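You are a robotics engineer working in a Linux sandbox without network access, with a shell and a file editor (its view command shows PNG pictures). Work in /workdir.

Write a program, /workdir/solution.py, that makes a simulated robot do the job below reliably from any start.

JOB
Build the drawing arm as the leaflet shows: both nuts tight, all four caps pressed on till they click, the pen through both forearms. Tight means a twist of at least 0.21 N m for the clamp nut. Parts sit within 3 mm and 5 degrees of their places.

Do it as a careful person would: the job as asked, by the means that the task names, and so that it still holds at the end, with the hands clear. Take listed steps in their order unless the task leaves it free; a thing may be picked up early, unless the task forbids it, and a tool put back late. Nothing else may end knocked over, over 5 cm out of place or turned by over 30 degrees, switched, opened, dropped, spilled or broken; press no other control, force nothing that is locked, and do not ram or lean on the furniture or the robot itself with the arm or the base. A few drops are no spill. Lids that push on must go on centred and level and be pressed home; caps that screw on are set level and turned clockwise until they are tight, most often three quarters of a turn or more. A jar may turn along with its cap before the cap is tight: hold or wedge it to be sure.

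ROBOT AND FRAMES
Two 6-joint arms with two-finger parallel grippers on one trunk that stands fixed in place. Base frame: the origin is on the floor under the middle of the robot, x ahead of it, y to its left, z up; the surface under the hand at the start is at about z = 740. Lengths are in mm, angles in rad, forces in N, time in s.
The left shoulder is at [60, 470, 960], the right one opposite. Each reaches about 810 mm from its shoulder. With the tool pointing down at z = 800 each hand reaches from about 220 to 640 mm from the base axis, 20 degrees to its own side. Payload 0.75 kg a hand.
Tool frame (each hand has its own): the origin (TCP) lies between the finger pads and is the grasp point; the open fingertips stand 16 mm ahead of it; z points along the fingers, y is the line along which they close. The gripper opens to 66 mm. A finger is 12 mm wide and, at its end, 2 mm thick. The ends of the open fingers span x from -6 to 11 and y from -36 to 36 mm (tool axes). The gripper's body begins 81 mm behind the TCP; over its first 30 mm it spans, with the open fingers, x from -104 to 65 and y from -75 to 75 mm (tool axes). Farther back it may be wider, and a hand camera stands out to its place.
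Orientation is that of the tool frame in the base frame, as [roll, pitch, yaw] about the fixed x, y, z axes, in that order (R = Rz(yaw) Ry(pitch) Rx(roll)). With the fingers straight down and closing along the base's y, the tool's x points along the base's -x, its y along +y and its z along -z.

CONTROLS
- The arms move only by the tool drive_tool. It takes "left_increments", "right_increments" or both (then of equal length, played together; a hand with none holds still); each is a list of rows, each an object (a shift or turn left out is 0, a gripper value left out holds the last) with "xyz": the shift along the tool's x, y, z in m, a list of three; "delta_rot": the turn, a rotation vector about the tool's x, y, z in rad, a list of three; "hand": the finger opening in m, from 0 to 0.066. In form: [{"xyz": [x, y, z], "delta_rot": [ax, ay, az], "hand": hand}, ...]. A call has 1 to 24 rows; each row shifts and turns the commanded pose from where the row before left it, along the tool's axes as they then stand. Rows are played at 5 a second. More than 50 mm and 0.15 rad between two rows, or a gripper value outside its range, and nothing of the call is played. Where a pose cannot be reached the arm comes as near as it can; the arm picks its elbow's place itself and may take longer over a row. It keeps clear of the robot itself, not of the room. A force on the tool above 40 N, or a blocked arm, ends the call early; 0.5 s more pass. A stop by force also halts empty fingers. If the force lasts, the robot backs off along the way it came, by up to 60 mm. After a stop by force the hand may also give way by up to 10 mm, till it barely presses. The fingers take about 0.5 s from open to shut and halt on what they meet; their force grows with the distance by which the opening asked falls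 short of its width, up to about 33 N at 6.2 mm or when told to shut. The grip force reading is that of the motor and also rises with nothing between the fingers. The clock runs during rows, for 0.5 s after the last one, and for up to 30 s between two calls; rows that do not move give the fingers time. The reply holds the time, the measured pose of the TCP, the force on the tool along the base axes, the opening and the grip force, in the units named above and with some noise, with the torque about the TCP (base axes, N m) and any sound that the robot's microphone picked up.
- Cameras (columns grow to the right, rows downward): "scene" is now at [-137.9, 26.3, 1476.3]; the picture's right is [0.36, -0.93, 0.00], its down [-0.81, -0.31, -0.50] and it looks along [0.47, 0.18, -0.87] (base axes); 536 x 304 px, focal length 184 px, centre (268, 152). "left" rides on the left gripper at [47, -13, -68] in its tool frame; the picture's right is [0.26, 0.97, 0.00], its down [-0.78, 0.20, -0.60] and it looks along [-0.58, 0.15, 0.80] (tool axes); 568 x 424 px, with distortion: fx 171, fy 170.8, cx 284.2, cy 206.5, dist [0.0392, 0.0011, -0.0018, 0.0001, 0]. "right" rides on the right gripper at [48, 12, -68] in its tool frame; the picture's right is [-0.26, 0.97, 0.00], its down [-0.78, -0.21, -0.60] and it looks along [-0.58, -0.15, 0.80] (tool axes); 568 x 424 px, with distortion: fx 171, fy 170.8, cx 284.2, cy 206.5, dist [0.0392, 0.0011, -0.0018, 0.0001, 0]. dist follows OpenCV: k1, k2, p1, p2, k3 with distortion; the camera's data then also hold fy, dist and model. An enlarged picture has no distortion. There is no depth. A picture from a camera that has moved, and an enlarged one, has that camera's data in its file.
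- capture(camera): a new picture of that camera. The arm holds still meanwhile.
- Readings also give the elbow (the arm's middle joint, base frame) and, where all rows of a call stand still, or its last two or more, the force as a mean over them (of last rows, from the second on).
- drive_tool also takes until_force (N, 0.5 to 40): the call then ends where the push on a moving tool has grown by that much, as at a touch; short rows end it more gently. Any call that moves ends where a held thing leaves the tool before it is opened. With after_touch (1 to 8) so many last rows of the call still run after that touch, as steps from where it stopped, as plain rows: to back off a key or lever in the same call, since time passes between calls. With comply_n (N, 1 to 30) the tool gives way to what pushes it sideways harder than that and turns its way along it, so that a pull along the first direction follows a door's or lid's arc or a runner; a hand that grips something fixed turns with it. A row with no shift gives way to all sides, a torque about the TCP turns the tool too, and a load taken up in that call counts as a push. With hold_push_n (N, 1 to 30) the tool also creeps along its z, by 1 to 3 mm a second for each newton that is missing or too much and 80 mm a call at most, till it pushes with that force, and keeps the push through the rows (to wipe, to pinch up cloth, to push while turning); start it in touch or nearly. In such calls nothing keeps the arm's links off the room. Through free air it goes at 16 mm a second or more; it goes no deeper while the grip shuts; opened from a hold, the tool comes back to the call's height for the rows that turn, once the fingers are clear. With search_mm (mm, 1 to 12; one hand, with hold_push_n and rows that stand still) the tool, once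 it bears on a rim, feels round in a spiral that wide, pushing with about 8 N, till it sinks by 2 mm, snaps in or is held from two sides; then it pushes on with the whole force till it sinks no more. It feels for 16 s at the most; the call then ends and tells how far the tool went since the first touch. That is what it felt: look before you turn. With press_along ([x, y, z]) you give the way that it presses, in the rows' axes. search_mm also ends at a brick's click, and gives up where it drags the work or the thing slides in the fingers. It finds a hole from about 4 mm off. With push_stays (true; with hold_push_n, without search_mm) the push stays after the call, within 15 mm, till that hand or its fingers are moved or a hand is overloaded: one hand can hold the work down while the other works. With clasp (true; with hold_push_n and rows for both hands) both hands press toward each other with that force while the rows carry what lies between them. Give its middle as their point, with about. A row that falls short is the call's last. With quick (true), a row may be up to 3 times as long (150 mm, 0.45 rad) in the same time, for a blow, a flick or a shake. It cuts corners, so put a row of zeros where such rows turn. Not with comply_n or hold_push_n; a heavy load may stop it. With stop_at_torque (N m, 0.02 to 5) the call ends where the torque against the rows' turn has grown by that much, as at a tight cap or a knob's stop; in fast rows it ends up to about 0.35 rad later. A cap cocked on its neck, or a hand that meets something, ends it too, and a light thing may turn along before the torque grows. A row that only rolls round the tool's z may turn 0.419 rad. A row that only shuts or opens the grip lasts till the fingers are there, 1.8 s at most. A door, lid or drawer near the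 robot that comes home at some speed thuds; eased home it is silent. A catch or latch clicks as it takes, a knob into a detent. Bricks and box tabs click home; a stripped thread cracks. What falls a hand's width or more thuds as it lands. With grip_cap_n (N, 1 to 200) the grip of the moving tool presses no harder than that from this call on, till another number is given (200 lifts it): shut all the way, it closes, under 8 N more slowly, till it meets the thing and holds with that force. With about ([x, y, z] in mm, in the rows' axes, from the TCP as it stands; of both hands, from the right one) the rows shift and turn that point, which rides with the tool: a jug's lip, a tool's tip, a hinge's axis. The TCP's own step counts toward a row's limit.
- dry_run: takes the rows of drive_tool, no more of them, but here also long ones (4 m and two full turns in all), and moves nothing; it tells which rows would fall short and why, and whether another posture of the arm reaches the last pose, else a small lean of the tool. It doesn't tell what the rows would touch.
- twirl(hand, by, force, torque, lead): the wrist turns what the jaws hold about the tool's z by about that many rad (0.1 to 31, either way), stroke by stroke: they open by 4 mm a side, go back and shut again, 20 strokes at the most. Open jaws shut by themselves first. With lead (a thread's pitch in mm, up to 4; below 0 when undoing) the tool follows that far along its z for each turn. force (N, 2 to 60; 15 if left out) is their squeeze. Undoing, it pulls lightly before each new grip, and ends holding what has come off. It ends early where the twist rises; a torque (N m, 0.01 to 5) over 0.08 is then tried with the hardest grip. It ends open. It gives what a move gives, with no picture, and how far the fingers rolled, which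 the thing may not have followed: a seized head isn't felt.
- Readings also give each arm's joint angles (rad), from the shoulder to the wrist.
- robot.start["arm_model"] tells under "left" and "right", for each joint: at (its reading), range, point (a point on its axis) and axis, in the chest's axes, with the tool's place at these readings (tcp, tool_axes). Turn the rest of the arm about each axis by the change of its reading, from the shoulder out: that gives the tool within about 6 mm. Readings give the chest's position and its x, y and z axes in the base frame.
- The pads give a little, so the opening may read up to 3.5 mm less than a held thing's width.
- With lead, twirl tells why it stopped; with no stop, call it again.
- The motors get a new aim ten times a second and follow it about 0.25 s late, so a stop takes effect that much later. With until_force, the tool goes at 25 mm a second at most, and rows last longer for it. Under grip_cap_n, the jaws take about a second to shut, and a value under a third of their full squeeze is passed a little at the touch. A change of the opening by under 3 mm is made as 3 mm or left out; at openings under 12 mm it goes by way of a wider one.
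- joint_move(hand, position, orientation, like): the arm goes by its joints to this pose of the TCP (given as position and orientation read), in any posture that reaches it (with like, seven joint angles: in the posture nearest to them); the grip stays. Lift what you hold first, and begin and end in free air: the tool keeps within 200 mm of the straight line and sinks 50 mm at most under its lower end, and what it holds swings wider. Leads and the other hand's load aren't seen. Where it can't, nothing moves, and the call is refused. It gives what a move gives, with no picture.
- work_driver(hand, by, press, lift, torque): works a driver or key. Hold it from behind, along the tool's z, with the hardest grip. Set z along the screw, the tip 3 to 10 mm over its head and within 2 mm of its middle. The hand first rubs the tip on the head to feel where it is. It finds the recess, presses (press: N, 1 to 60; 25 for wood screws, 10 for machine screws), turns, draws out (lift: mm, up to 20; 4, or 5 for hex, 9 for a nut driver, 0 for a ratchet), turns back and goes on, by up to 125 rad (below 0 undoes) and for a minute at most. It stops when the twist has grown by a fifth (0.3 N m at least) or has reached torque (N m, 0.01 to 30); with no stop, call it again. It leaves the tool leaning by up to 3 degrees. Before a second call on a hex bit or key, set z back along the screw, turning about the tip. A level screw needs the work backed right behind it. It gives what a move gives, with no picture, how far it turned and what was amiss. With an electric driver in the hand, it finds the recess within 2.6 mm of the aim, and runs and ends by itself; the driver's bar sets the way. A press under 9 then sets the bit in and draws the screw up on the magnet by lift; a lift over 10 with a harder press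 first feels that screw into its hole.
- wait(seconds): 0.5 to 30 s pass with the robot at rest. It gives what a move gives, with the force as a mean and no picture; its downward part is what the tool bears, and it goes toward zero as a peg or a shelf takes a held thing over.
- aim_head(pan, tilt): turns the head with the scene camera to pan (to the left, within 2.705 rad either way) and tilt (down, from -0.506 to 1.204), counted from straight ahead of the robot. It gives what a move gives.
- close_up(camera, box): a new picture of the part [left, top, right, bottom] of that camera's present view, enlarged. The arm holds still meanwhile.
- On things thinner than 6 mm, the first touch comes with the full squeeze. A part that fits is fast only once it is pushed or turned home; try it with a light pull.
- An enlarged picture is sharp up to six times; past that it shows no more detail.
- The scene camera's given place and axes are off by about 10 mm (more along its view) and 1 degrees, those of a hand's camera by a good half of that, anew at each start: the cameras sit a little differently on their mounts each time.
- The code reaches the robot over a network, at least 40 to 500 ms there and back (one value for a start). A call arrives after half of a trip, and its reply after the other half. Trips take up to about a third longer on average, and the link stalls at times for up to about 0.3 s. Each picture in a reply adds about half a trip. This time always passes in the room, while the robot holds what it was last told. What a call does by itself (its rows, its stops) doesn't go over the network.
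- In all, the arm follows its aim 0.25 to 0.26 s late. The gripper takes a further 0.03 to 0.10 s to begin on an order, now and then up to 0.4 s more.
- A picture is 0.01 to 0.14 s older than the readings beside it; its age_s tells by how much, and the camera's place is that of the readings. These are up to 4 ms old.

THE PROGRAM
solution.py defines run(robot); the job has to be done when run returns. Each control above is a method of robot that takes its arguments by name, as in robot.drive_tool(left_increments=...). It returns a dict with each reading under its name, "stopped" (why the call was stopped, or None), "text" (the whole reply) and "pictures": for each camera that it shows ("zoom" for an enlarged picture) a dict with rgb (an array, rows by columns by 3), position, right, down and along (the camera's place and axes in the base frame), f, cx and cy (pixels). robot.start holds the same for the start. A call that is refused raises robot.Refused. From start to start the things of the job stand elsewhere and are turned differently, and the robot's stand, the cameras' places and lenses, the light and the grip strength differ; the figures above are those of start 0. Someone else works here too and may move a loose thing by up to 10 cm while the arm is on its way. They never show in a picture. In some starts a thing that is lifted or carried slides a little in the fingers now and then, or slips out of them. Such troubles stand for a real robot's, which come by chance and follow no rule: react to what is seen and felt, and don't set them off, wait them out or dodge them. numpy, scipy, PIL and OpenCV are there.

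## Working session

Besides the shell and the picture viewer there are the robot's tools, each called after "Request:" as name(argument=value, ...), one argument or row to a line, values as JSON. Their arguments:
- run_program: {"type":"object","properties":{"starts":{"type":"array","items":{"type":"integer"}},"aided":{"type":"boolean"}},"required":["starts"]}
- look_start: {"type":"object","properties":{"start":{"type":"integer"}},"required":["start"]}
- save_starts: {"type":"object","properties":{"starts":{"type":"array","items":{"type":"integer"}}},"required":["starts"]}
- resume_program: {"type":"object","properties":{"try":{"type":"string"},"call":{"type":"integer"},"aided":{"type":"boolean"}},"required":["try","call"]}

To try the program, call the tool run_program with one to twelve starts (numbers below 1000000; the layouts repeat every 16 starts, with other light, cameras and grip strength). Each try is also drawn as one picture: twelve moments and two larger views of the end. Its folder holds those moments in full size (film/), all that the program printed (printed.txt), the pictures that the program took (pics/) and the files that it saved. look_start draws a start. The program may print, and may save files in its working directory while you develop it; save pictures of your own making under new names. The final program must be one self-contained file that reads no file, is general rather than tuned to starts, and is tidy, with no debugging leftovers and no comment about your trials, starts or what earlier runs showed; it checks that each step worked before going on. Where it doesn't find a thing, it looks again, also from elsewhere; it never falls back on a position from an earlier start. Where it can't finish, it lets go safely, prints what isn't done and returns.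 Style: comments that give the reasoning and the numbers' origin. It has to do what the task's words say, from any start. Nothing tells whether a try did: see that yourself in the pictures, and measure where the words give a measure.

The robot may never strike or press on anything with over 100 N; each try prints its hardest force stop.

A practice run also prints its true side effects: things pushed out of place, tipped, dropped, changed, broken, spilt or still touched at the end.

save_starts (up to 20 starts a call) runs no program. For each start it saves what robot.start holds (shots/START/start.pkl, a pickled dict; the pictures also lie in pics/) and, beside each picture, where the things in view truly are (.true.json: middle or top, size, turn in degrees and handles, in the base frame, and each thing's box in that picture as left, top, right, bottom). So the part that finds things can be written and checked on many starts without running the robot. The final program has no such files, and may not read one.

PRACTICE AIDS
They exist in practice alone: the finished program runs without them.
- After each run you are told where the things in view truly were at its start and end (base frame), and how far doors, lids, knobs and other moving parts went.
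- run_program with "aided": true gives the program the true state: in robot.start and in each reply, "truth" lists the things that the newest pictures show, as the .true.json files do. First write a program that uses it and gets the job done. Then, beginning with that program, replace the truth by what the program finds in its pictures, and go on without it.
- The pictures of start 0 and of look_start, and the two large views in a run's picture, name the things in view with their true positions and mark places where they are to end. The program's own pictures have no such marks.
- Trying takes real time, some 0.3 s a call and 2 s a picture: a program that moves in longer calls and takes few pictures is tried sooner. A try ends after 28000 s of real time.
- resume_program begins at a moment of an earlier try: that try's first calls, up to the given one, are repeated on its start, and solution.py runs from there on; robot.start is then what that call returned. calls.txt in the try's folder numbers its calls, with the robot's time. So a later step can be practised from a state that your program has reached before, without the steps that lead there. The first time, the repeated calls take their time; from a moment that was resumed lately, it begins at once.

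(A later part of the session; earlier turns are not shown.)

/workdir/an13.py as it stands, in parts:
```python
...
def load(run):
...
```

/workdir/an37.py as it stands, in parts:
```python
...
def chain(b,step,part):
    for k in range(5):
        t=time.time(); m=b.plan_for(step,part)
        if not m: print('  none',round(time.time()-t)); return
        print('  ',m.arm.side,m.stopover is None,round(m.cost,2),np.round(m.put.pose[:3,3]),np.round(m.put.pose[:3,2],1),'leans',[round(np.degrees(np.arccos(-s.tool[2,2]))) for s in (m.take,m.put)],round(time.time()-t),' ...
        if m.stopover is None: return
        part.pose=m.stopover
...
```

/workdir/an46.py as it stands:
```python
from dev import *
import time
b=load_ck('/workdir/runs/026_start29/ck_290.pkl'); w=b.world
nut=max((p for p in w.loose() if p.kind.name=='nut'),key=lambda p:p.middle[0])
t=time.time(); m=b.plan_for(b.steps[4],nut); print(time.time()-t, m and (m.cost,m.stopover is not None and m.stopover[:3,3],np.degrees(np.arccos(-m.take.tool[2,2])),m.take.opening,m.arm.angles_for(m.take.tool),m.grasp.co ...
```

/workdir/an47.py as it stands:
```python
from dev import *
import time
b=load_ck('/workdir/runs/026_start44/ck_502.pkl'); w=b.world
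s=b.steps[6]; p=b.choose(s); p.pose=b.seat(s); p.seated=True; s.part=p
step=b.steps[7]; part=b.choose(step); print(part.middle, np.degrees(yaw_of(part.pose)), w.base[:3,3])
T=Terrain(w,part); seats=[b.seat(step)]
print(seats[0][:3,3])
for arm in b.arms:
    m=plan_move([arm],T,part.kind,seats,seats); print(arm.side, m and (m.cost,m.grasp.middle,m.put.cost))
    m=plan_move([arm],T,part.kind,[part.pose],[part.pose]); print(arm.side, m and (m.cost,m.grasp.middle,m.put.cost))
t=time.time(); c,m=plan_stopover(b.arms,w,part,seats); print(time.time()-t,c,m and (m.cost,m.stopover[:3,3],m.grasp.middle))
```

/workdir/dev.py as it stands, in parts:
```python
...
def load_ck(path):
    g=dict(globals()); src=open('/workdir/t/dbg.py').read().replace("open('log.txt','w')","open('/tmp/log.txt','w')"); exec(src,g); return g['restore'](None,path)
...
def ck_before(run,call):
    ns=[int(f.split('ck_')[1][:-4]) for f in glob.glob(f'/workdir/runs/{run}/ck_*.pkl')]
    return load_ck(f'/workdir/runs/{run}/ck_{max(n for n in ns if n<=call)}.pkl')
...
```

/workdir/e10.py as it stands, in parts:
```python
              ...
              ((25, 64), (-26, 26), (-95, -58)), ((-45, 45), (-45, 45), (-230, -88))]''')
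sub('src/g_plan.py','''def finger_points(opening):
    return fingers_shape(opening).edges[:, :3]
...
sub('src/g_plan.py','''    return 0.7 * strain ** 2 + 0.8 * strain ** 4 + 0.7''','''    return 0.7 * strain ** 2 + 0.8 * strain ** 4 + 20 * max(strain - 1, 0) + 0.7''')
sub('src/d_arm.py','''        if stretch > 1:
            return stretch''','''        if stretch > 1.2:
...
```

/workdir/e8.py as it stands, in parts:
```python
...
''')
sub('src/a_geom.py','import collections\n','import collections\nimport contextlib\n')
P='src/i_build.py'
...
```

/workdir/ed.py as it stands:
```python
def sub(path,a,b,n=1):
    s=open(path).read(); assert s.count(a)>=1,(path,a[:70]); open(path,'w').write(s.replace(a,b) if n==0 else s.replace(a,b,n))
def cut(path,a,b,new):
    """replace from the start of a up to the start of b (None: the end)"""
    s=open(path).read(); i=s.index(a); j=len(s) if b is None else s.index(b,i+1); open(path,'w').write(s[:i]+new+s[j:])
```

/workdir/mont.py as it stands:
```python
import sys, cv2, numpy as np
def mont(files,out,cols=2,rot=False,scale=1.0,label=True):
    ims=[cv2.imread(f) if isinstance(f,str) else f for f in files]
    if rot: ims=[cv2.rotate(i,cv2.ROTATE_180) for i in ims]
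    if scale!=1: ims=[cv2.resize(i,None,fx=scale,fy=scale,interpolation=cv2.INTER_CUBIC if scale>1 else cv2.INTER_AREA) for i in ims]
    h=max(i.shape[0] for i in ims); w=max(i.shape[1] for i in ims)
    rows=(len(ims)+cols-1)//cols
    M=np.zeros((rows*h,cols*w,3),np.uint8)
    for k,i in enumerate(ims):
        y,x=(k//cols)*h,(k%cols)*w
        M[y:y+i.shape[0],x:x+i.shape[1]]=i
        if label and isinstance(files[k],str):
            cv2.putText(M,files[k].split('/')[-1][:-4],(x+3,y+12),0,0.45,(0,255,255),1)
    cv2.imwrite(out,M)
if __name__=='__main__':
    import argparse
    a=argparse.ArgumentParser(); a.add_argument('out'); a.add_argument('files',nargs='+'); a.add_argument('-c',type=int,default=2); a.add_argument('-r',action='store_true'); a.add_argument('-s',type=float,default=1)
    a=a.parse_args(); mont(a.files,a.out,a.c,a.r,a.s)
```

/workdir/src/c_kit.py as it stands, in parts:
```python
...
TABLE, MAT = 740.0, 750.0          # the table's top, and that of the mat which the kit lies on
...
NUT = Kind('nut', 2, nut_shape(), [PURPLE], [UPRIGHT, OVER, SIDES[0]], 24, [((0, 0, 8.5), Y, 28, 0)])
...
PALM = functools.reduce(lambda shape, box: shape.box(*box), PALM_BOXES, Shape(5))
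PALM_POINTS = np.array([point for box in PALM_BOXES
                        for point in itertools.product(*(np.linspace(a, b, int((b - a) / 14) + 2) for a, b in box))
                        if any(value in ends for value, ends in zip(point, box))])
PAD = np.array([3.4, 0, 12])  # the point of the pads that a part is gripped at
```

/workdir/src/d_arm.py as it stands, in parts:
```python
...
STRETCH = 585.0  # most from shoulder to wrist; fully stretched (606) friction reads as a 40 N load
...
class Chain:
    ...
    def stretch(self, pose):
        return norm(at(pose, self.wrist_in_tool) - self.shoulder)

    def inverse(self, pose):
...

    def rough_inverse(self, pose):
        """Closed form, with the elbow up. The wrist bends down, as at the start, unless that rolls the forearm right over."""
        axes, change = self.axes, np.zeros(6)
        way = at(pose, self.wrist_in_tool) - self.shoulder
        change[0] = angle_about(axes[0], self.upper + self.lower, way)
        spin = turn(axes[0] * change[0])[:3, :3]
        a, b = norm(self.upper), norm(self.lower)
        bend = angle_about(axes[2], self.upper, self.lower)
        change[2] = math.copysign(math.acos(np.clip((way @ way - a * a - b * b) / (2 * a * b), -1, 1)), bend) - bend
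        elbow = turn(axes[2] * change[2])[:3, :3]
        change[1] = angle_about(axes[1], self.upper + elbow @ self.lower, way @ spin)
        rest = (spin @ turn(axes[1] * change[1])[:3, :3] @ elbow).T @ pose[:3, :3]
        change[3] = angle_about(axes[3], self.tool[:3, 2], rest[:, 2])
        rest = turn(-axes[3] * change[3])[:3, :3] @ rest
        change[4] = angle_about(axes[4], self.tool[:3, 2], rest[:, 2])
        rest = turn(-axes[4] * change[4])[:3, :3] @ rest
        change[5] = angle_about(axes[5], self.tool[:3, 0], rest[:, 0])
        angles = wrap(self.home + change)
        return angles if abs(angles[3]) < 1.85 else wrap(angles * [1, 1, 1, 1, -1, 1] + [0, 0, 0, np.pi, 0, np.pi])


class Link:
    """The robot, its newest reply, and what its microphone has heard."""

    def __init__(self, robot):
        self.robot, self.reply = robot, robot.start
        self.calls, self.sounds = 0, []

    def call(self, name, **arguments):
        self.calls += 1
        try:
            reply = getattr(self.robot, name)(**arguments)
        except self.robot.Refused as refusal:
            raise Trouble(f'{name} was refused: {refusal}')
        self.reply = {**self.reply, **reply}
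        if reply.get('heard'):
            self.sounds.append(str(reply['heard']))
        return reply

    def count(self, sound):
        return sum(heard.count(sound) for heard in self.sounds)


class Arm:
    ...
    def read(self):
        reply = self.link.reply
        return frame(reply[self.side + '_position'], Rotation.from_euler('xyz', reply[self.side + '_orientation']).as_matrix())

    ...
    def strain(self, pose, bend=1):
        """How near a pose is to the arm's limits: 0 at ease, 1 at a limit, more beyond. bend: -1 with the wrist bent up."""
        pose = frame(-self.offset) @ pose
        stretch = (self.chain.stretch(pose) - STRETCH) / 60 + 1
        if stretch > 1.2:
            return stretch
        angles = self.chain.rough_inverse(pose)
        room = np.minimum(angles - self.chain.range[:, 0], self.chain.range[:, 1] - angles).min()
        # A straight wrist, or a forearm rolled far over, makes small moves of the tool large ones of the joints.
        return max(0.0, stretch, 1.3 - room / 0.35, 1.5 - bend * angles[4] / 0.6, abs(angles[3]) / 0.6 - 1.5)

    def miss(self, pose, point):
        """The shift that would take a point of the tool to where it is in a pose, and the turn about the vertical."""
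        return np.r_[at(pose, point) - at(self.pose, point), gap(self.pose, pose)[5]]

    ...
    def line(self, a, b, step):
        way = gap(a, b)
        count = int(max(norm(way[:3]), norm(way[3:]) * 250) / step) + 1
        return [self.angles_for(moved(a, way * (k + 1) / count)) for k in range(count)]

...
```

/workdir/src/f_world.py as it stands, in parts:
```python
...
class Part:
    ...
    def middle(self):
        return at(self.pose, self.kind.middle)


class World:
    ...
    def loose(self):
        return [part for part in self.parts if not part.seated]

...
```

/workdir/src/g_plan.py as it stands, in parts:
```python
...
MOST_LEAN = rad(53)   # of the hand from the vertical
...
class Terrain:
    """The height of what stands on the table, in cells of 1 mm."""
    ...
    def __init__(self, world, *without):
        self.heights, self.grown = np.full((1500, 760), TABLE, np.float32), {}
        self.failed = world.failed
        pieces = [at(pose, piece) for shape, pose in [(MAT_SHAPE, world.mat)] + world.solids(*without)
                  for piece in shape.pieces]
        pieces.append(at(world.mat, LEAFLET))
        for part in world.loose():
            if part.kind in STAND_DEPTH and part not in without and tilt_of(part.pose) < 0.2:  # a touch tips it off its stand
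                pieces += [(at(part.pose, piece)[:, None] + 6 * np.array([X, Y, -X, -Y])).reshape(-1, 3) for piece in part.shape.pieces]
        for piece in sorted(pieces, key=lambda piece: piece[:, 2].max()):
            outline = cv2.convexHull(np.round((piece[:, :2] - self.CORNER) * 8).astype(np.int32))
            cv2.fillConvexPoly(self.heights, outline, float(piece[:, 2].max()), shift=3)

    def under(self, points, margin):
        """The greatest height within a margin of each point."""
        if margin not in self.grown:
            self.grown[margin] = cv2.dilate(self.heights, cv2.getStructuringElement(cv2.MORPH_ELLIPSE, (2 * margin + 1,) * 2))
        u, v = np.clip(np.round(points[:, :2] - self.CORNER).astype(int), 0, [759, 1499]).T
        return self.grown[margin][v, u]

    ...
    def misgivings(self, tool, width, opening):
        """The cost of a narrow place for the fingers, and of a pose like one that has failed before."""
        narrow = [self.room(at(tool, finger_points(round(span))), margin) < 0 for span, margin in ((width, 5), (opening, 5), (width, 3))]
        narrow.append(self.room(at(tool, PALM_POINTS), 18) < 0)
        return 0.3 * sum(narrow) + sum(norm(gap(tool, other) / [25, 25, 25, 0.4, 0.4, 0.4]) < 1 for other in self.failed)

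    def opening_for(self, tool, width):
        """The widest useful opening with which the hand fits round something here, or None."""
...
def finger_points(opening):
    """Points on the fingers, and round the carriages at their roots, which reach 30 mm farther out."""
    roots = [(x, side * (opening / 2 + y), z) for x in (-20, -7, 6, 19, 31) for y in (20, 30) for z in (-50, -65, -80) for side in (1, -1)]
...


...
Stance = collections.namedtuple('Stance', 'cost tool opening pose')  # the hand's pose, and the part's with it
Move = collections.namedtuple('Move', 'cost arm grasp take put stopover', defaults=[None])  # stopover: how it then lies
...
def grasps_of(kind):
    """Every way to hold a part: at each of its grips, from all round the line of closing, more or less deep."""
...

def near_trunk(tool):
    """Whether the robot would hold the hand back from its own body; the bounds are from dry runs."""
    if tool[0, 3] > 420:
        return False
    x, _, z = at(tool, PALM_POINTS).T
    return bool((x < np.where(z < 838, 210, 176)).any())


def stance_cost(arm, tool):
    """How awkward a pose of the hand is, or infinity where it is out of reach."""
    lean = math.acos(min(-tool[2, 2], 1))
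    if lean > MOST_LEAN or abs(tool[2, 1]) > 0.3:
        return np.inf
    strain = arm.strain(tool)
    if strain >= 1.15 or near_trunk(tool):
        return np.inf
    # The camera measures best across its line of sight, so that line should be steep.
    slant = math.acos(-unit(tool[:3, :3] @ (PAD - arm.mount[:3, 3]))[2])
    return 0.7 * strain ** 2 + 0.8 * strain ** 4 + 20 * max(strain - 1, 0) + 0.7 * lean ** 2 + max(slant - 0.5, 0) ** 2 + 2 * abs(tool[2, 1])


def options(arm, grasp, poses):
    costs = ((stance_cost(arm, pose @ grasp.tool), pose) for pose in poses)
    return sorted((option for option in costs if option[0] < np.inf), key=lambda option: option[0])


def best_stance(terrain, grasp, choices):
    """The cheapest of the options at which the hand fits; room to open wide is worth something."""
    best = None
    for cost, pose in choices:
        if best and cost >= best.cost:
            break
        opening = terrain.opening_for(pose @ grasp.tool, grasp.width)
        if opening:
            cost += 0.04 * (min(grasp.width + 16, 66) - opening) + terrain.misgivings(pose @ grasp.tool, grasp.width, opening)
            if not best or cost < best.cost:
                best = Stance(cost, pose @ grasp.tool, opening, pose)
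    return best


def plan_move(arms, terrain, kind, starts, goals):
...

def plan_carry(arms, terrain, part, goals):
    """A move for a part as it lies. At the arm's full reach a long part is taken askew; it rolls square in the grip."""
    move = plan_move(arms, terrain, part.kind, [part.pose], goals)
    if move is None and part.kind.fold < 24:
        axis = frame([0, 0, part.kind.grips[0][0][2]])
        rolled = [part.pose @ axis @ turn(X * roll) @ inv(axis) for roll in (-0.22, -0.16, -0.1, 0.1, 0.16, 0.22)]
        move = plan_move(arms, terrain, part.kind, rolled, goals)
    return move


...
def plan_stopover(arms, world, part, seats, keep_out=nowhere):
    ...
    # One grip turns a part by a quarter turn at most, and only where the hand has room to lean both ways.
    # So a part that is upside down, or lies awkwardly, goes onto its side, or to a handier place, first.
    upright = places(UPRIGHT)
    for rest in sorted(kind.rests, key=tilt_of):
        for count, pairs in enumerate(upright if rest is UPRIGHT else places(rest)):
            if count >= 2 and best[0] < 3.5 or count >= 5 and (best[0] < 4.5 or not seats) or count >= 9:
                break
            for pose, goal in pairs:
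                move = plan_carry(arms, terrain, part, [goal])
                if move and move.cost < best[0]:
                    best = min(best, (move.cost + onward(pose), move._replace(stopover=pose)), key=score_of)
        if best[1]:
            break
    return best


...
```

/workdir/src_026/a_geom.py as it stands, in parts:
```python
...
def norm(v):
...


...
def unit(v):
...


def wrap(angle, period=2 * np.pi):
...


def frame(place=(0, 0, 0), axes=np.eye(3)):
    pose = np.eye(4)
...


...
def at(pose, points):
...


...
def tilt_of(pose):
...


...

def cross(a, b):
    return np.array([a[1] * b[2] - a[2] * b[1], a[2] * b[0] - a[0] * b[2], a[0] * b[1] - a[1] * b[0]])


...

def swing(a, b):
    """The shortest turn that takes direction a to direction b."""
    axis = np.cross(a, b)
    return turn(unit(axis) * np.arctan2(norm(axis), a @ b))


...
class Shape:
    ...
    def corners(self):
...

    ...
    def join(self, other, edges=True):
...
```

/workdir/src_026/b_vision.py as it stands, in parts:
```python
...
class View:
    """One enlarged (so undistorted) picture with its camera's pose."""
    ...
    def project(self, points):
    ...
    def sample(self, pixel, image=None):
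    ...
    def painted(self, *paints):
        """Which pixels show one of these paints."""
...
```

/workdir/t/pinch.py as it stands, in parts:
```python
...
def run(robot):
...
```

```bash
cd /workdir && cat > an48.py <<'EOF'
import glob,re,sys,collections
for d in sorted(glob.glob('runs/%s_*'%sys.argv[1])):
    task=None; out=[]; 
    for l in open(d+'/log.txt'):
        m=re.match(r'(\d+) TASK (.*)',l)
        if m: task=m[2]; out.append([task,int(m[1]),0,0,'',0]); continue
        if not out: continue
        o=out[-1]; o[5]=int(l.split()[0])-o[1]
        if ' rubbed ' in l: o[2]+=1
        if ' room ' in l: o[3]+=1
        if 'HEARD pop' in l: o[4]+='P'
        if 'TROUBLE' in l: o[4]+='T'
    print(d[-7:],' | '.join(f"{''.join(w[0] for w in t.split()[2:])} {n}c {r}r{'' if a<2 else ' x%d'%a} {p}" for t,_,r,a,p,n in out if t.startswith('fit') and any(k in t for k in sys.argv[2].split(','))))
EOF
python3 an48.py 026 ring,forearm,elbow,pen; echo; python3 an48.py 026 "servo,slate,bar,nut,upper,shaft"
```

```text
start16 rr 32c 1r  | ff 42c 0r TTTTTTTTTT
start17 rr 34c 0r  | ff 62c 9r x3 P | lr 31c 0r  | pf 46c 1r T | pf 2c 0r  | lec 60c 4r x2 PT | lec 61c 1r x2 PT
start18 
start19 rr 32c 0r  | ff 33c 0r  | lr 27c 0r  | pf 28c 1r  | lec 135c 2r x5 PPT
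start20 rr 33c 0r  | ff 28c 0r  | lr 12c 0r 
start21 rr 34c 0r  | ff 31c 0r  | lr 28c 0r  | pf 26c 0r  | lec 107c 0r x4 PTT
start23 rr 27c 0r  | ff 32c 1r P | lr 33c 2r  | pf 29c 0r  | lec 37c 0r P | rec 95c 1r x4 PT
start24 rr 29c 0r  | ff 28c 0r  | lr 28c 0r  | pf 25c 0r  | lec 148c 1r x6 PPT
start25 rr 32c 0r  | ff 30c 0r  | lr 28c 0r  | pf 28c 0r  | lec 18c 0r T | lec 51c 1r x2 PT
start26 rr 31c 0r  | ff 33c 0r  | lr 30c 0r  | pf 30c 1r  | lec 102c 5r x3 PT | lec 93c 1r x4 PT
start29 
start44 rr 38c 0r  | ff 29c 0r  | lr 31c 0r  | pf 29c 2r  | lec 35c 0r P | rec 30c 0r P | p 38c 0r 

start16 ls 28c 2r  | rs 28c 0r  | s 25c 0r  | cb 29c 0r  | ln 27c 0r  | rn 27c 0r  | lua 29c 1r  | rua 49c 0r T | rua 27c 1r  | lsc 28c 0r  | rsc 52c 2r x2 
start17 ls 27c 4r  | rs 33c 4r  | s 26c 0r  | cb 30c 0r  | ln 29c 0r  | rn 25c 0r  | lua 28c 2r  | rua 26c 0r  | lsc 31c 1r  | rsc 32c 0r  | lsc 29c 0r  | lsc 4c 0r 
start18 ls 26c 3r  | rs 42c 5r x2  | s 26c 0r  | cb 27c 0r  | ln 48c 0r x2  | rn 53c 0r T | rn 54c 0r T | rn 55c 0r T | rn 54c 0r T | rn 54c 0r T
start19 ls 29c 0r  | rs 28c 0r  | s 25c 0r  | cb 30c 0r  | ln 43c 0r x2  | rn 28c 0r  | lua 28c 1r  | rua 52c 2r x2  | lsc 32c 1r  | rsc 64c 0r x3 
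start20 ls 32c 3r  | rs 65c 0r x2 T | rs 23c 0r  | s 32c 0r T | s 4c 0r  | cb 28c 0r  | ln 26c 0r  | rn 24c 0r  | lua 30c 3r  | rua 20c 0r T | rua 50c 3r x2  | lsc 33c 3r  | rsc 36c 3r 
start21 ls 30c 0r  | rs 58c 10r x3  | s 28c 1r  | cb 31c 0r  | ln 28c 0r  | rn 26c 0r  | lua 30c 4r  | rua 52c 2r x2  | lsc 31c 1r  | rsc 30c 3r  | lsc 0c 0r 
start23 ls 29c 3r  | rs 30c 2r  | s 27c 0r  | cb 29c 0r  | ln 29c 0r  | rn 27c 0r  | lua 27c 1r  | rua 26c 0r  | lsc 27c 0r  | rsc 34c 0r  | lsc 32c 1r  | rsc 55c 0r x3 
start24 ls 45c 5r x2  | rs 29c 1r  | s 27c 0r  | cb 33c 0r  | ln 25c 1r  | rn 28c 1r  | lua 29c 0r  | rua 46c 1r x2  | lsc 30c 0r  | rsc 26c 1r  | lsc 3c 0r 
start25 ls 74c 8r x3 T | ls 43c 4r x2  | rs 41c 3r  | s 27c 2r  | cb 31c 1r  | ln 26c 0r  | rn 27c 0r  | lua 30c 3r  | rua 44c 0r T | rua 26c 0r  | lsc 28c 1r  | rsc 32c 1r  | lsc 22c 0r 
start26 ls 27c 3r  | rs 34c 4r  | s 45c 0r T | s 23c 1r  | cb 26c 0r  | ln 31c 0r  | rn 28c 2r  | lua 27c 0r  | rua 48c 0r x2  | lsc 30c 1r  | rsc 31c 0r 
start29 ls 50c 2r x2  | rs 28c 1r  | s 27c 2r  | cb 29c 0r  | ln 22c 0r T | ln 19c 0r T | ln 18c 0r T | ln 20c 0r T | ln 19c 0r T
start44 ls 45c 2r x2  | rs 29c 1r  | s 24c 1r  | cb 31c 0r  | ln 27c 0r  | rn 24c 0r  | lua 44c 5r x2  | rua 53c 4r x2  | lsc 28c 0r  | rsc 37c 1r 
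```

```bash
cd /workdir && cat > e11.py <<'EOF'
from ed import *
cut('src/a_geom.py','def cross(a, b):','def swing(a, b):','''def skew(axis):
    """The matrix with which v @ matrix is the axis cross v."""
    x, y, z = axis
    return np.array([[0, z, -y], [-z, 0, x], [y, -x, 0]])


def cross(a, b):
    return b @ skew(a)


def angle_about(axis, a, b):
    """The turn about an axis that brings a as near to b as it can; either may be a stack of vectors."""
    return np.arctan2((cross(axis, a) * b).sum(-1), (a * b).sum(-1) - (a @ axis) * (b @ axis))


def rotated(axis, angle, v):
    """Vectors turned about an axis, each by its own angle."""
    along, angle = (v @ axis)[..., None] * axis, angle[..., None]
    return along + (v - along) * np.cos(angle) + cross(axis, v) * np.sin(angle)


''')
sub('src/d_arm.py','''        return norm(at(pose, self.wrist_in_tool) - self.shoulder)
''','''        return np.linalg.norm(self.to_wrist(pose), axis=-1)

    def to_wrist(self, pose):
        return pose[..., :3, :3] @ self.wrist_in_tool + pose[..., :3, 3] - self.shoulder
''')
cut('src/d_arm.py','    def rough_inverse(self, pose):','class Link:','''    def rough_inverse(self, pose):
        """Closed form, also for a stack of poses, with the elbow up.

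        The wrist bends down, as at the start, unless that rolls the forearm right over.
        """
        axes, way, a, b = self.axes, self.to_wrist(pose), norm(self.upper), norm(self.lower)
        waist = angle_about(axes[0], self.upper + self.lower, way)
        bend = angle_about(axes[2], self.upper, self.lower)
        elbow = np.sign(bend) * np.arccos(np.clip(((way * way).sum(-1) - a * a - b * b) / (2 * a * b), -1, 1)) - bend
        change = [waist, angle_about(axes[1], self.upper + rotated(axes[2], elbow, self.lower), rotated(axes[0], -waist, way)), elbow]
        # Each joint in turn is undone on the tool's z and x; the wrist's joints make up what is left.
        ends = np.array([pose[..., :3, 2], pose[..., :3, 0]])
        for k, axis in enumerate(axes[:5]):
            if k >= 3:
                change.append(angle_about(axis, self.tool[:3, 2], ends[0]))
            ends = rotated(axis, -change[k], ends)
        angles = wrap(self.home + np.stack(change + [angle_about(axes[5], self.tool[:3, 0], ends[1])], -1))
        return np.where(np.abs(angles[..., 3:4]) < 1.85, angles, wrap(angles * [1, 1, 1, 1, -1, 1] + [0, 0, 0, np.pi, 0, np.pi]))


''')
cut('src/d_arm.py','''        pose = frame(-self.offset) @ pose
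        stretch''','    def miss(self','''        pose = frame(-self.offset) @ pose
        angles = self.chain.rough_inverse(pose)
        room = np.minimum(angles - self.chain.range[:, 0], self.chain.range[:, 1] - angles).min(-1)
        # A straight wrist, or a forearm rolled far over, makes small moves of the tool large ones of the joints.
        return np.max([(self.chain.stretch(pose) - STRETCH) / 60 + 1, 1.3 - room / 0.35,
                       1.5 - bend * angles[..., 4] / 0.6, np.abs(angles[..., 3]) / 0.6 - 1.5], 0).clip(0)

''')
sub('src/g_plan.py','''        self.heights, self.grown = np.full((1500, 760), TABLE, np.float32), {}
''','''        self.heights, self.grown, self.stances = np.full((1500, 760), TABLE, np.float32), {}, {}
''')
sub('src/g_plan.py','''            self.grown[margin] = cv2.dilate(self.heights, cv2.getStructuringElement(cv2.MORPH_ELLIPSE, (2 * margin + 1,) * 2))
''','''            side = round(0.414 * margin)  # a square and a diamond add up to an octagon
            self.grown[margin] = cv2.dilate(cv2.dilate(self.heights, np.ones((2 * side + 1,) * 2)),
                                            cv2.getStructuringElement(cv2.MORPH_CROSS, (3, 3)), iterations=margin - side)
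''')
cut('src/g_plan.py','def near_trunk(tool):','def plan_carry(','''def near_trunk(tool):
    """Whether the robot would hold the hand back from its own body; the bounds are from dry runs."""
    x, z = (tool[..., k, :3] @ PALM.corners.T + tool[..., k, 3:] for k in (0, 2))
    return (x < np.interp(z, (838, 880), (210, 176))).any(-1)


def stance_cost(arm, tools):
    """How awkward a pose of the hand is, or each of a stack of them: infinity where it is out of reach."""
    costs = np.full(tools.shape[:-2], np.inf)
    near = ((-tools[..., 2, 2] > math.cos(MOST_LEAN)) & (np.abs(tools[..., 2, 1]) < 0.3)
            & (arm.chain.stretch(tools) < STRETCH + 20))
    tools = tools[near]
    strain, lean = arm.strain(tools), np.arccos(np.minimum(-tools[:, 2, 2], 1))
    # The camera measures best across its line of sight, so that line should be steep.
    slant = np.arccos(np.minimum(-tools[:, 2, :3] @ unit(PAD - arm.mount[:3, 3]), 1))
    cost = (0.7 * strain ** 2 + 0.8 * strain ** 4 + 20 * (strain - 1).clip(0) + 0.7 * lean ** 2
            + (slant - 0.5).clip(0) ** 2 + 2 * np.abs(tools[:, 2, 1]))
    costs[near] = np.where((strain < 1.15) & ~near_trunk(tools), cost, np.inf)
    return costs[()]


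class Stances:
    """For each arm and grasp, the ways to hold a part that is in one of some poses."""

    def __init__(self, arms, terrain, kind, poses):
        self.terrain, self.grasps, self.found = terrain, grasps_of(kind), {}
        self.poses = np.array([pose @ alike for pose in poses for alike in kind.alike])
        tools = self.poses @ np.array([grasp.tool for grasp in self.grasps])[:, None]
        self.costs = np.array([stance_cost(arm, tools) for arm in arms])

    def best(self, index):
        """The cheapest stance at which the hand fits, or None; room to open wide is worth something."""
        if index not in self.found:
            grasp, best = self.grasps[index[1]], None
            for cost, pose in sorted(zip(self.costs[index], self.poses), key=score_of):
                if cost >= (best.cost if best else np.inf):
                    break
                tool = pose @ grasp.tool
                opening = self.terrain.opening_for(tool, grasp.width)
                if opening:
                    cost += 0.04 * (min(grasp.width + 16, 66) - opening) + self.terrain.misgivings(tool, grasp.width, opening)
                    if not best or cost < best.cost:
                        best = Stance(cost, tool, opening, pose)
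            self.found[index] = best
        return self.found[index]


def plan_move(arms, terrain, kind, starts, goals, limit=np.inf):
    """The cheapest way for one hand to carry a part from one of these poses to one of those, or None."""
    def stances(poses):
        key = np.array(poses).tobytes()
        if key not in terrain.stances:
            terrain.stances[key] = Stances(arms, terrain, kind, poses)
        return terrain.stances[key]

    takes, puts, best = stances(starts), stances(goals), None
    least = takes.costs.min(2) + puts.costs.min(2) + [grasp.cost for grasp in takes.grasps]
    for index in zip(*np.unravel_index(np.argsort(least, axis=None), least.shape)):
        if least[index] >= limit:
            break
        grasp, take = takes.grasps[index[1]], takes.best(index)
        put = take and puts.best(index)
        if put and grasp.cost + take.cost + put.cost < limit:
            limit = grasp.cost + take.cost + put.cost
            best = Move(limit, arms[index[0]], grasp, take, put)
    return best


''')
sub('src/g_plan.py','def plan_carry(arms, terrain, part, goals):','def plan_carry(arms, terrain, part, goals, limit=np.inf):')
sub('src/g_plan.py','''    move = plan_move(arms, terrain, part.kind, [part.pose], goals)
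    if move is None and part.kind.fold < 24:''','''    move = plan_move(arms, terrain, part.kind, [part.pose], goals, limit)
    if move is None and part.kind.fold < 24 and limit == np.inf:''')
sub('src/g_plan.py','''                move = plan_carry(arms, terrain, part, [goal])
                if move and move.cost < best[0]:''','''                move = plan_carry(arms, terrain, part, [goal], best[0])
                if move:''')
EOF
python3 e11.py; timeout 100 python3 an47.py | tail -1;  timeout 100 python3 an46.py; cat > an49.py <<'EOF'
import cProfile,pstats,sys
sys.argv=['mock.py',sys.argv[1]]
cProfile.run(compile(open('mock.py').read(),'mock.py','exec'),'/tmp/prof')
pstats.Stats('/tmp/prof').sort_stats('cumtime').print_stats(32)
EOF
timeout 400 python3 an49.py runs/028_start43/ck_57.pkl | cut -c1-150 | grep -v '^$'
```

```text
0.35164666175842285 1.5632722569088389 (np.float64(0.05163933706260334), array([322.09,  11.16, 766.  ]), array([0., 0., 7.]))
0.5733187198638916 (np.float64(11.679400266496229), array([377.54, -67.43, 766.  ]), np.float64(50.027409654026975), 44, array([ 0.61,  1.15,  0.86,  0.19,  0.26, -0.31]), np.float64(3.874658503988655))
231 TROUBLE fit the left nut: no way was found to take the nut
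246 TROUBLE fit the left nut: no way was found to take the nut
262 TROUBLE fit the left nut: no way was found to take the nut
278 TROUBLE fit the left nut: no way was found to take the nut
293 TROUBLE fit the left nut: no way was found to take the nut
next ['fit the left nut'] 295 59
116 
 left servo | 128 move right True 0.92 lean 30.00 [0.0 0.0 20.0] 56 56 | 142 
 right servo | 152 move right True 0.58 lean 20.00 [0.0 0.0 20.0] 36 36 | 166 
 slate | 177 move left True 0.10 lean 5.00 [0.0 0.0 5.5] 66 66 | 189 
 clamp bar | 201 move right True 1.72 lean -25.00 [0.0 0.0 5.5] 34 34 | 216 
 left nut | 234 
 left nut | 250 
 left nut | 265 
 left nut | 281 
 left nut | 
Thu Dec 24 17:36:48 2026    /tmp/prof
         14727115 function calls (14708105 primitive calls) in 60.061 seconds
   Ordered by: cumulative time
   List reduced from 2757 to 32 due to restriction <32>
   ncalls  tottime  percall  cumtime  percall filename:lineno(function)
    524/1    0.009    0.000   60.069   60.069 {built-in method builtins.exec}
        1    0.001    0.001   60.069   60.069 mock.py:1(<module>)
        1    0.000    0.000   58.897   58.897 /workdir/src/i_build.py:507(build)
       12    0.002    0.000   54.619    4.552 /workdir/src/i_build.py:140(fetch)
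        9    0.000    0.000   50.290    5.588 /workdir/src/i_build.py:200(fit_part)
       33    0.002    0.000   38.089    1.154 /workdir/src/i_build.py:164(plan_for)
       31    0.022    0.001   37.422    1.207 /workdir/src/g_plan.py:182(plan_stopover)
     3433    0.016    0.000   36.370    0.011 /workdir/src/g_plan.py:153(plan_carry)
     3433    0.558    0.000   36.354    0.011 /workdir/src/g_plan.py:132(plan_move)
     6866    0.043    0.000   28.825    0.004 /workdir/src/g_plan.py:134(stances)
     3497    2.516    0.001   28.757    0.008 /workdir/src/g_plan.py:109(__init__)
     9546    1.964    0.000   23.660    0.002 /workdir/src/g_plan.py:91(stance_cost)
    14125    0.835    0.000   13.530    0.001 /workdir/src/d_arm.py:158(strain)
    20401    1.683    0.000   13.387    0.001 /workdir/src/d_arm.py:50(rough_inverse)
    24426    0.106    0.000    8.781    0.000 /workdir/src/d_arm.py:39(stretch)
    57/51    0.023    0.000    7.910    0.155 /workdir/src/h_work.py:95(travel)
       27    0.010    0.000    7.741    0.287 /workdir/src/h_work.py:140(inspect)
        1    0.000    0.000    7.729    7.729 /workdir/src/i_build.py:83(bring_base_near)
    44827    6.936    0.000    6.936    0.000 /workdir/src/d_arm.py:42(to_wrist)
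    62304    1.855    0.000    6.635    0.000 /workdir/src/g_plan.py:29(under)
   110378    0.277    0.000    6.366    0.000 /workdir/src/g_plan.py:115(best)
    57123    0.291    0.000    5.992    0.000 /workdir/src/g_plan.py:38(room)
   700162    5.848    0.000    5.848    0.000 {method 'reduce' of 'numpy.ufunc' objects}
    47446    0.073    0.000    5.293    0.000 /workdir/src/g_plan.py:47(opening_for)
        6    0.000    0.000    5.045    0.841 /workdir/src/i_build.py:94(<lambda>)
   142807    3.674    0.000    4.773    0.000 /workdir/src/a_geom.py:102(rotated)
    10543    1.049    0.000    4.379    0.000 /workdir/src/d_arm.py:28(forward)
   122406    1.548    0.000    4.061    0.000 /workdir/src/a_geom.py:97(angle_about)
     3138    0.034    0.000    3.990    0.001 /workdir/src/d_arm.py:45(inverse)
     9721    0.037    0.000    3.790    0.000 {built-in method builtins.all}
       81    0.033    0.000    3.256    0.040 /workdir/src/g_plan.py:194(places)
```

```bash
cd /workdir && cat > an45.py <<'EOF'
from dev import *
b=load_ck('/workdir/runs/028_start43/ck_57.pkl'); w=b.world
for p in w.loose(): print(p.kind.name,p.middle.round(),np.degrees(tilt_of(p.pose)).round())
nut=max((p for p in w.loose() if p.kind.name=='nut'),key=lambda p:p.middle[1])
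T=Terrain(w,nut); arm=b.arms[0]; print(arm.offset,w.mat[:3,3])
for g in grasps_of(NUT):
    best=[]
    for al in NUT.alike:
        tool=nut.pose@al@g.tool
        if stance_cost(arm,tool)<np.inf: best.append((T.room(at(tool,PALM_POINTS),7),T.room(at(tool,finger_points(28)),1),T.room(at(tool,finger_points(35)),2),np.degrees(np.arccos(-tool[2,2])),np.degrees(np.arcsin(tool[2,0]))))
    if best and g.cost<2: print(np.round(max(best),2),round(g.cost,2))
EOF
python3 an45.py | head -40
```

```text
upper arm [432. 398. 768.] 1.0
upper arm [487. 398. 768.] 1.0
footed forearm [568. 382. 775.] 1.0
plain forearm [ 497. -206.  763.] 0.0
elbow cap [ 357. -254.  756.] 0.0
elbow cap [ 328. -413.  746.] 0.0
shaft cap [307. 153. 756.] 0.0
shaft cap [331.  59. 756.] 0.0
pen [ 574. -322.  802.] 1.0
nut [ 464. -413.  747.] 0.0
nut [648. 325. 747.] 0.0
slate [367. 300. 761.] 1.0
clamp bar [ 576. -193.  762.] 0.0
servo [303. -17. 780.] 0.0
servo [459. -87. 779.] 0.0
ring [ 423. -162.  755.] 0.0
ring [ 422. -254.  755.] 0.0
[0.37 1.33 0.82] [473.88  47.8  750.  ]
[-207.24   -5.95 -237.38    4.99    4.99] 0.35
[-202.14   -5.93   -5.93    4.98   -4.98] 0.35
[-205.64   -4.36 -235.78    4.99    4.99] 0.54
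[-200.54   -4.34   -4.34    4.98   -4.98] 0.54
[-204.05   -2.77 -234.19    4.99    4.99] 0.73
[-198.95   -2.74   -2.74    4.98   -4.98] 0.73
[-205.64   -6.34 -235.69    9.99    9.99] 0.7
[-194.66   -6.3    -6.31    9.99   -9.99] 0.7
[-204.06   -4.76 -234.12    9.99    9.99] 0.89
[-193.09   -4.73   -4.73    9.99   -9.99] 0.89
[-202.49   -3.19 -232.54    9.99    9.99] 1.08
[-191.51   -3.15   -3.15    9.99   -9.99] 1.08
[27.09 -6.68 -6.68 14.98 14.98] 1.05
[-185.4    -6.64   -6.64   14.99  -14.99] 1.05
[28.64 -5.14 -5.14 14.98 14.98] 1.24
[-183.85   -5.09   -5.09   14.99  -14.99] 1.24
[30.18 -3.59 -3.59 14.98 14.98] 1.43
[-182.31   -3.55   -3.55   14.99  -14.99] 1.43
[17.48 -7.   -7.   19.98 19.98] 1.4
[-180.05   -6.93   -6.93   19.99  -19.99] 1.4
[18.98 -5.49 -5.49 19.98 19.98] 1.59
[-178.54   -5.43   -5.43   19.99  -19.99] 1.59
```

```bash
cd /workdir && ls shots | tr '\n' ' '; ls shots/0; python3 - <<'EOF'
import json,glob
for s in range(16):
    T={}
    for f in glob.glob(f'/workdir/shots/{s}/**/*.true.json',recursive=True):
        j=json.load(open(f)); j=j if isinstance(j,list) else j.get('things',j)
        for t in j: T[t['name']]=t
    for k,t in T.items():
        if 'leaflet' in k or 'board' in k: print(s,{a:b for a,b in t.items() if a!='box'})
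EOF
```

```text
0 1 10 11 12 13 14 15 2 3 4 5 6 7 8 9 pics
start.pkl
```

View /workdir/runs/028_start43/film.png

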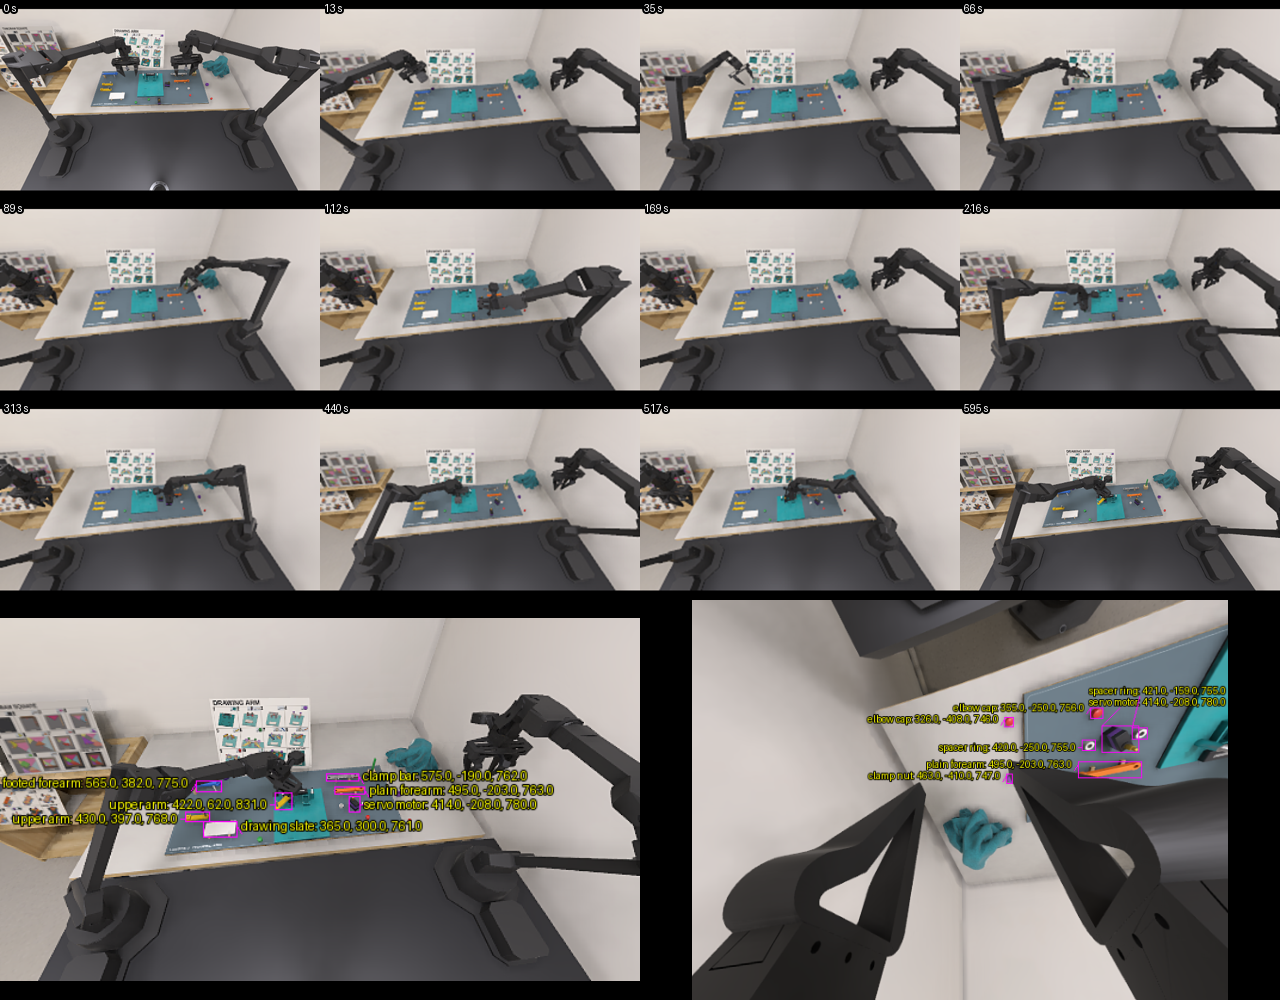

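```bash
cd /workdir && ls shots/pics | head -8; python3 - <<'EOF'
import json,glob
for f in sorted(glob.glob('/workdir/shots/pics/*.true.json')):
    j=json.load(open(f)); j=j if isinstance(j,list) else list(j.values())[0]
    T={t['name']:t for t in j if isinstance(t,dict)}
    for k,t in T.items():
        if 'leaflet' in k : print(f[-25:],{a:b for a,b in t.items() if a not in('box','name')})
EOF
```

```text
ls: cannot access 'shots/pics': No such file or directory
```

```bash
cd /workdir && ls pics | head -8; ls pics | wc -l; python3 - <<'EOF'
import json,glob
for f in sorted(glob.glob('/workdir/pics/*.true.json')):
    j=json.load(open(f)); j=j if isinstance(j,list) else [v for v in j.values() if isinstance(v,list)][0]
    T={t['name']:t for t in j if isinstance(t,dict)}
    for k,t in T.items():
        if 'leaflet' in k : print(f[-25:],{a:b for a,b in t.items() if a not in('box','name')})
EOF
grep -h -o "leaflet[^;]*" runs/*/*.txt | sort | uniq -c | head -20
```

```text
0
```

```bash
cd /workdir && find . -name "*.true.json" | head -5; find . -name "*.true.json" | wc -l; grep -l leaflet $(find . -name "*.true.json") | head -30; f=$(grep -l leaflet $(find . -name "*.true.json") | head -1); python3 -c "
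import json,sys
j=json.load(open('$f')); print(str(j)[:600])"
```

```text
./shots/3/pics/000_scene.true.json
./shots/3/pics/000_right.true.json
./shots/3/pics/000_left.true.json
./shots/8/pics/000_scene.true.json
./shots/8/pics/000_right.true.json
48Traceback (most recent call last):
  File "<string>", line 3, in <module>
    j=json.load(open('')); print(str(j)[:600])
                ~~~~^^^^
FileNotFoundError: [Errno 2] No such file or directory: ''
```

```bash
cd /workdir && cat > an50.py <<'EOF'
from dev import *
ims=[];seen=set()
for d in sorted(glob.glob('runs/02[3-8]_start*'))[::-1]:
    s=int(d.split('start')[1])%16
    cks=glob.glob(d+'/ck_*.pkl')
    if s in seen or not cks: continue
    S=pickle.load(open(min(cks,key=lambda f:int(f.split('ck_')[1][:-4])),'rb'))
    seen.add(s); v=View(S['bench']['lens']); v.pose=S['bench']['eye']
    xs=np.arange(420,60,-1.5); ys=np.arange(380,-380,-2.)
    P=at(S['mat'],np.stack(np.broadcast_arrays(xs[:,None],ys[None],-10),-1))
    im=v.sample(v.project(P),v.rgb)[...,::-1].copy()
    for x in (192,232): cv2.line(im,(0,int((420-x)/1.5)),(380,int((420-x)/1.5)),(0,0,255),1)
    for y in (230,-230): cv2.line(im,(int((380-y)/2),0),(int((380-y)/2),240),(0,0,255),1)
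    cv2.putText(im,str(s),(5,20),0,.7,(0,0,0),2); ims.append((s,im))
ims=[i for _,i in sorted(ims,key=lambda t:t[0])]
while len(ims)%4: ims.append(ims[0]*0)
cv2.imwrite('v/a.png',np.vstack([np.hstack(ims[k:k+4]) for k in range(0,len(ims),4)]))
EOF
python3 an50.py
```

```text
(no output)
```

View /workdir/v/a.png

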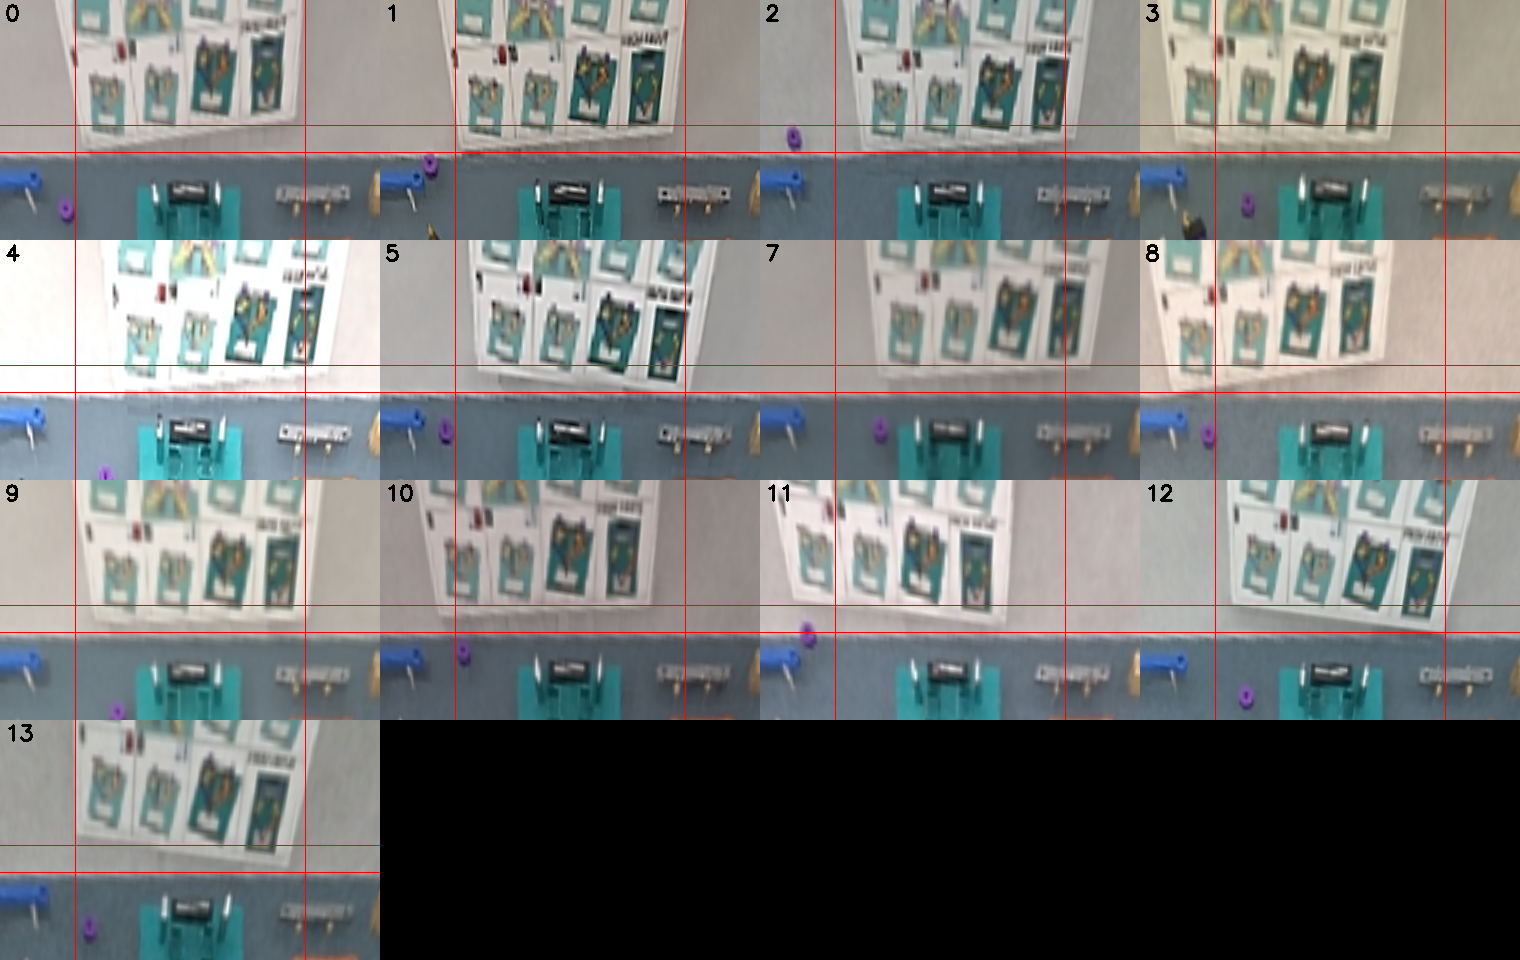

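```bash
cd /workdir && cat > an51.py <<'EOF'
from dev import *
ims=[];seen=set()
LEAN=float(sys.argv[1])
for d in sorted(glob.glob('runs/02[3-8]_start*'))[::-1]:
    s=int(d.split('start')[1])%16
    cks=glob.glob(d+'/ck_*.pkl')
    if s in seen or not cks: continue
    S=pickle.load(open(min(cks,key=lambda f:int(f.split('ck_')[1][:-4])),'rb'))
    seen.add(s); v=View(S['bench']['lens'],S['bench']['gain']); v.pose=S['bench']['eye']
    hs=np.arange(330,-30,-2.); ys=np.arange(380,-380,-2.)
    P=at(S['mat'],np.stack(np.broadcast_arrays(215+LEAN*hs[:,None],ys[None],hs[:,None]-10),-1))
    im=v.sample(v.project(P),v.rgb)[...,::-1].copy()
    m=v.sample(v.project(P),v.painted((150,200,0.2,1,0.1,9)))>0
    t=m[(hs>30)&(hs<200)].sum(0)>3; mid=(ys[t].min()+ys[t].max())/2; print(s,ys[t].min(),ys[t].max(),mid,np.ptp(ys[t]))
    for y in (mid+230,mid-230): cv2.line(im,(int((380-y)/2),0),(int((380-y)/2),240),(0,0,255),1)
    cv2.putText(im,str(s),(5,20),0,.7,(0,0,0),2); ims.append((s,im))
ims=[i for _,i in sorted(ims,key=lambda t:t[0])]
while len(ims)%4: ims.append(ims[0]*0)
cv2.imwrite('v/a.png',np.vstack([np.hstack(ims[k:k+4]) for k in range(0,len(ims),4)]))
EOF
python3 an51.py 0.3
```

```text
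11 -82.0 266.0 92.0 348.0
10 -118.0 230.0 56.0 348.0
7 -232.0 112.0 -60.0 344.0
5 -210.0 152.0 -29.0 362.0
2 -210.0 152.0 -29.0 362.0
0 -170.0 190.0 10.0 360.0
12 -194.0 164.0 -15.0 358.0
13 -162.0 190.0 14.0 352.0
9 -196.0 156.0 -20.0 352.0
8 -62.0 296.0 117.0 358.0
4 -236.0 130.0 -53.0 366.0
3 -80.0 274.0 97.0 354.0
1 -170.0 194.0 12.0 364.0
```

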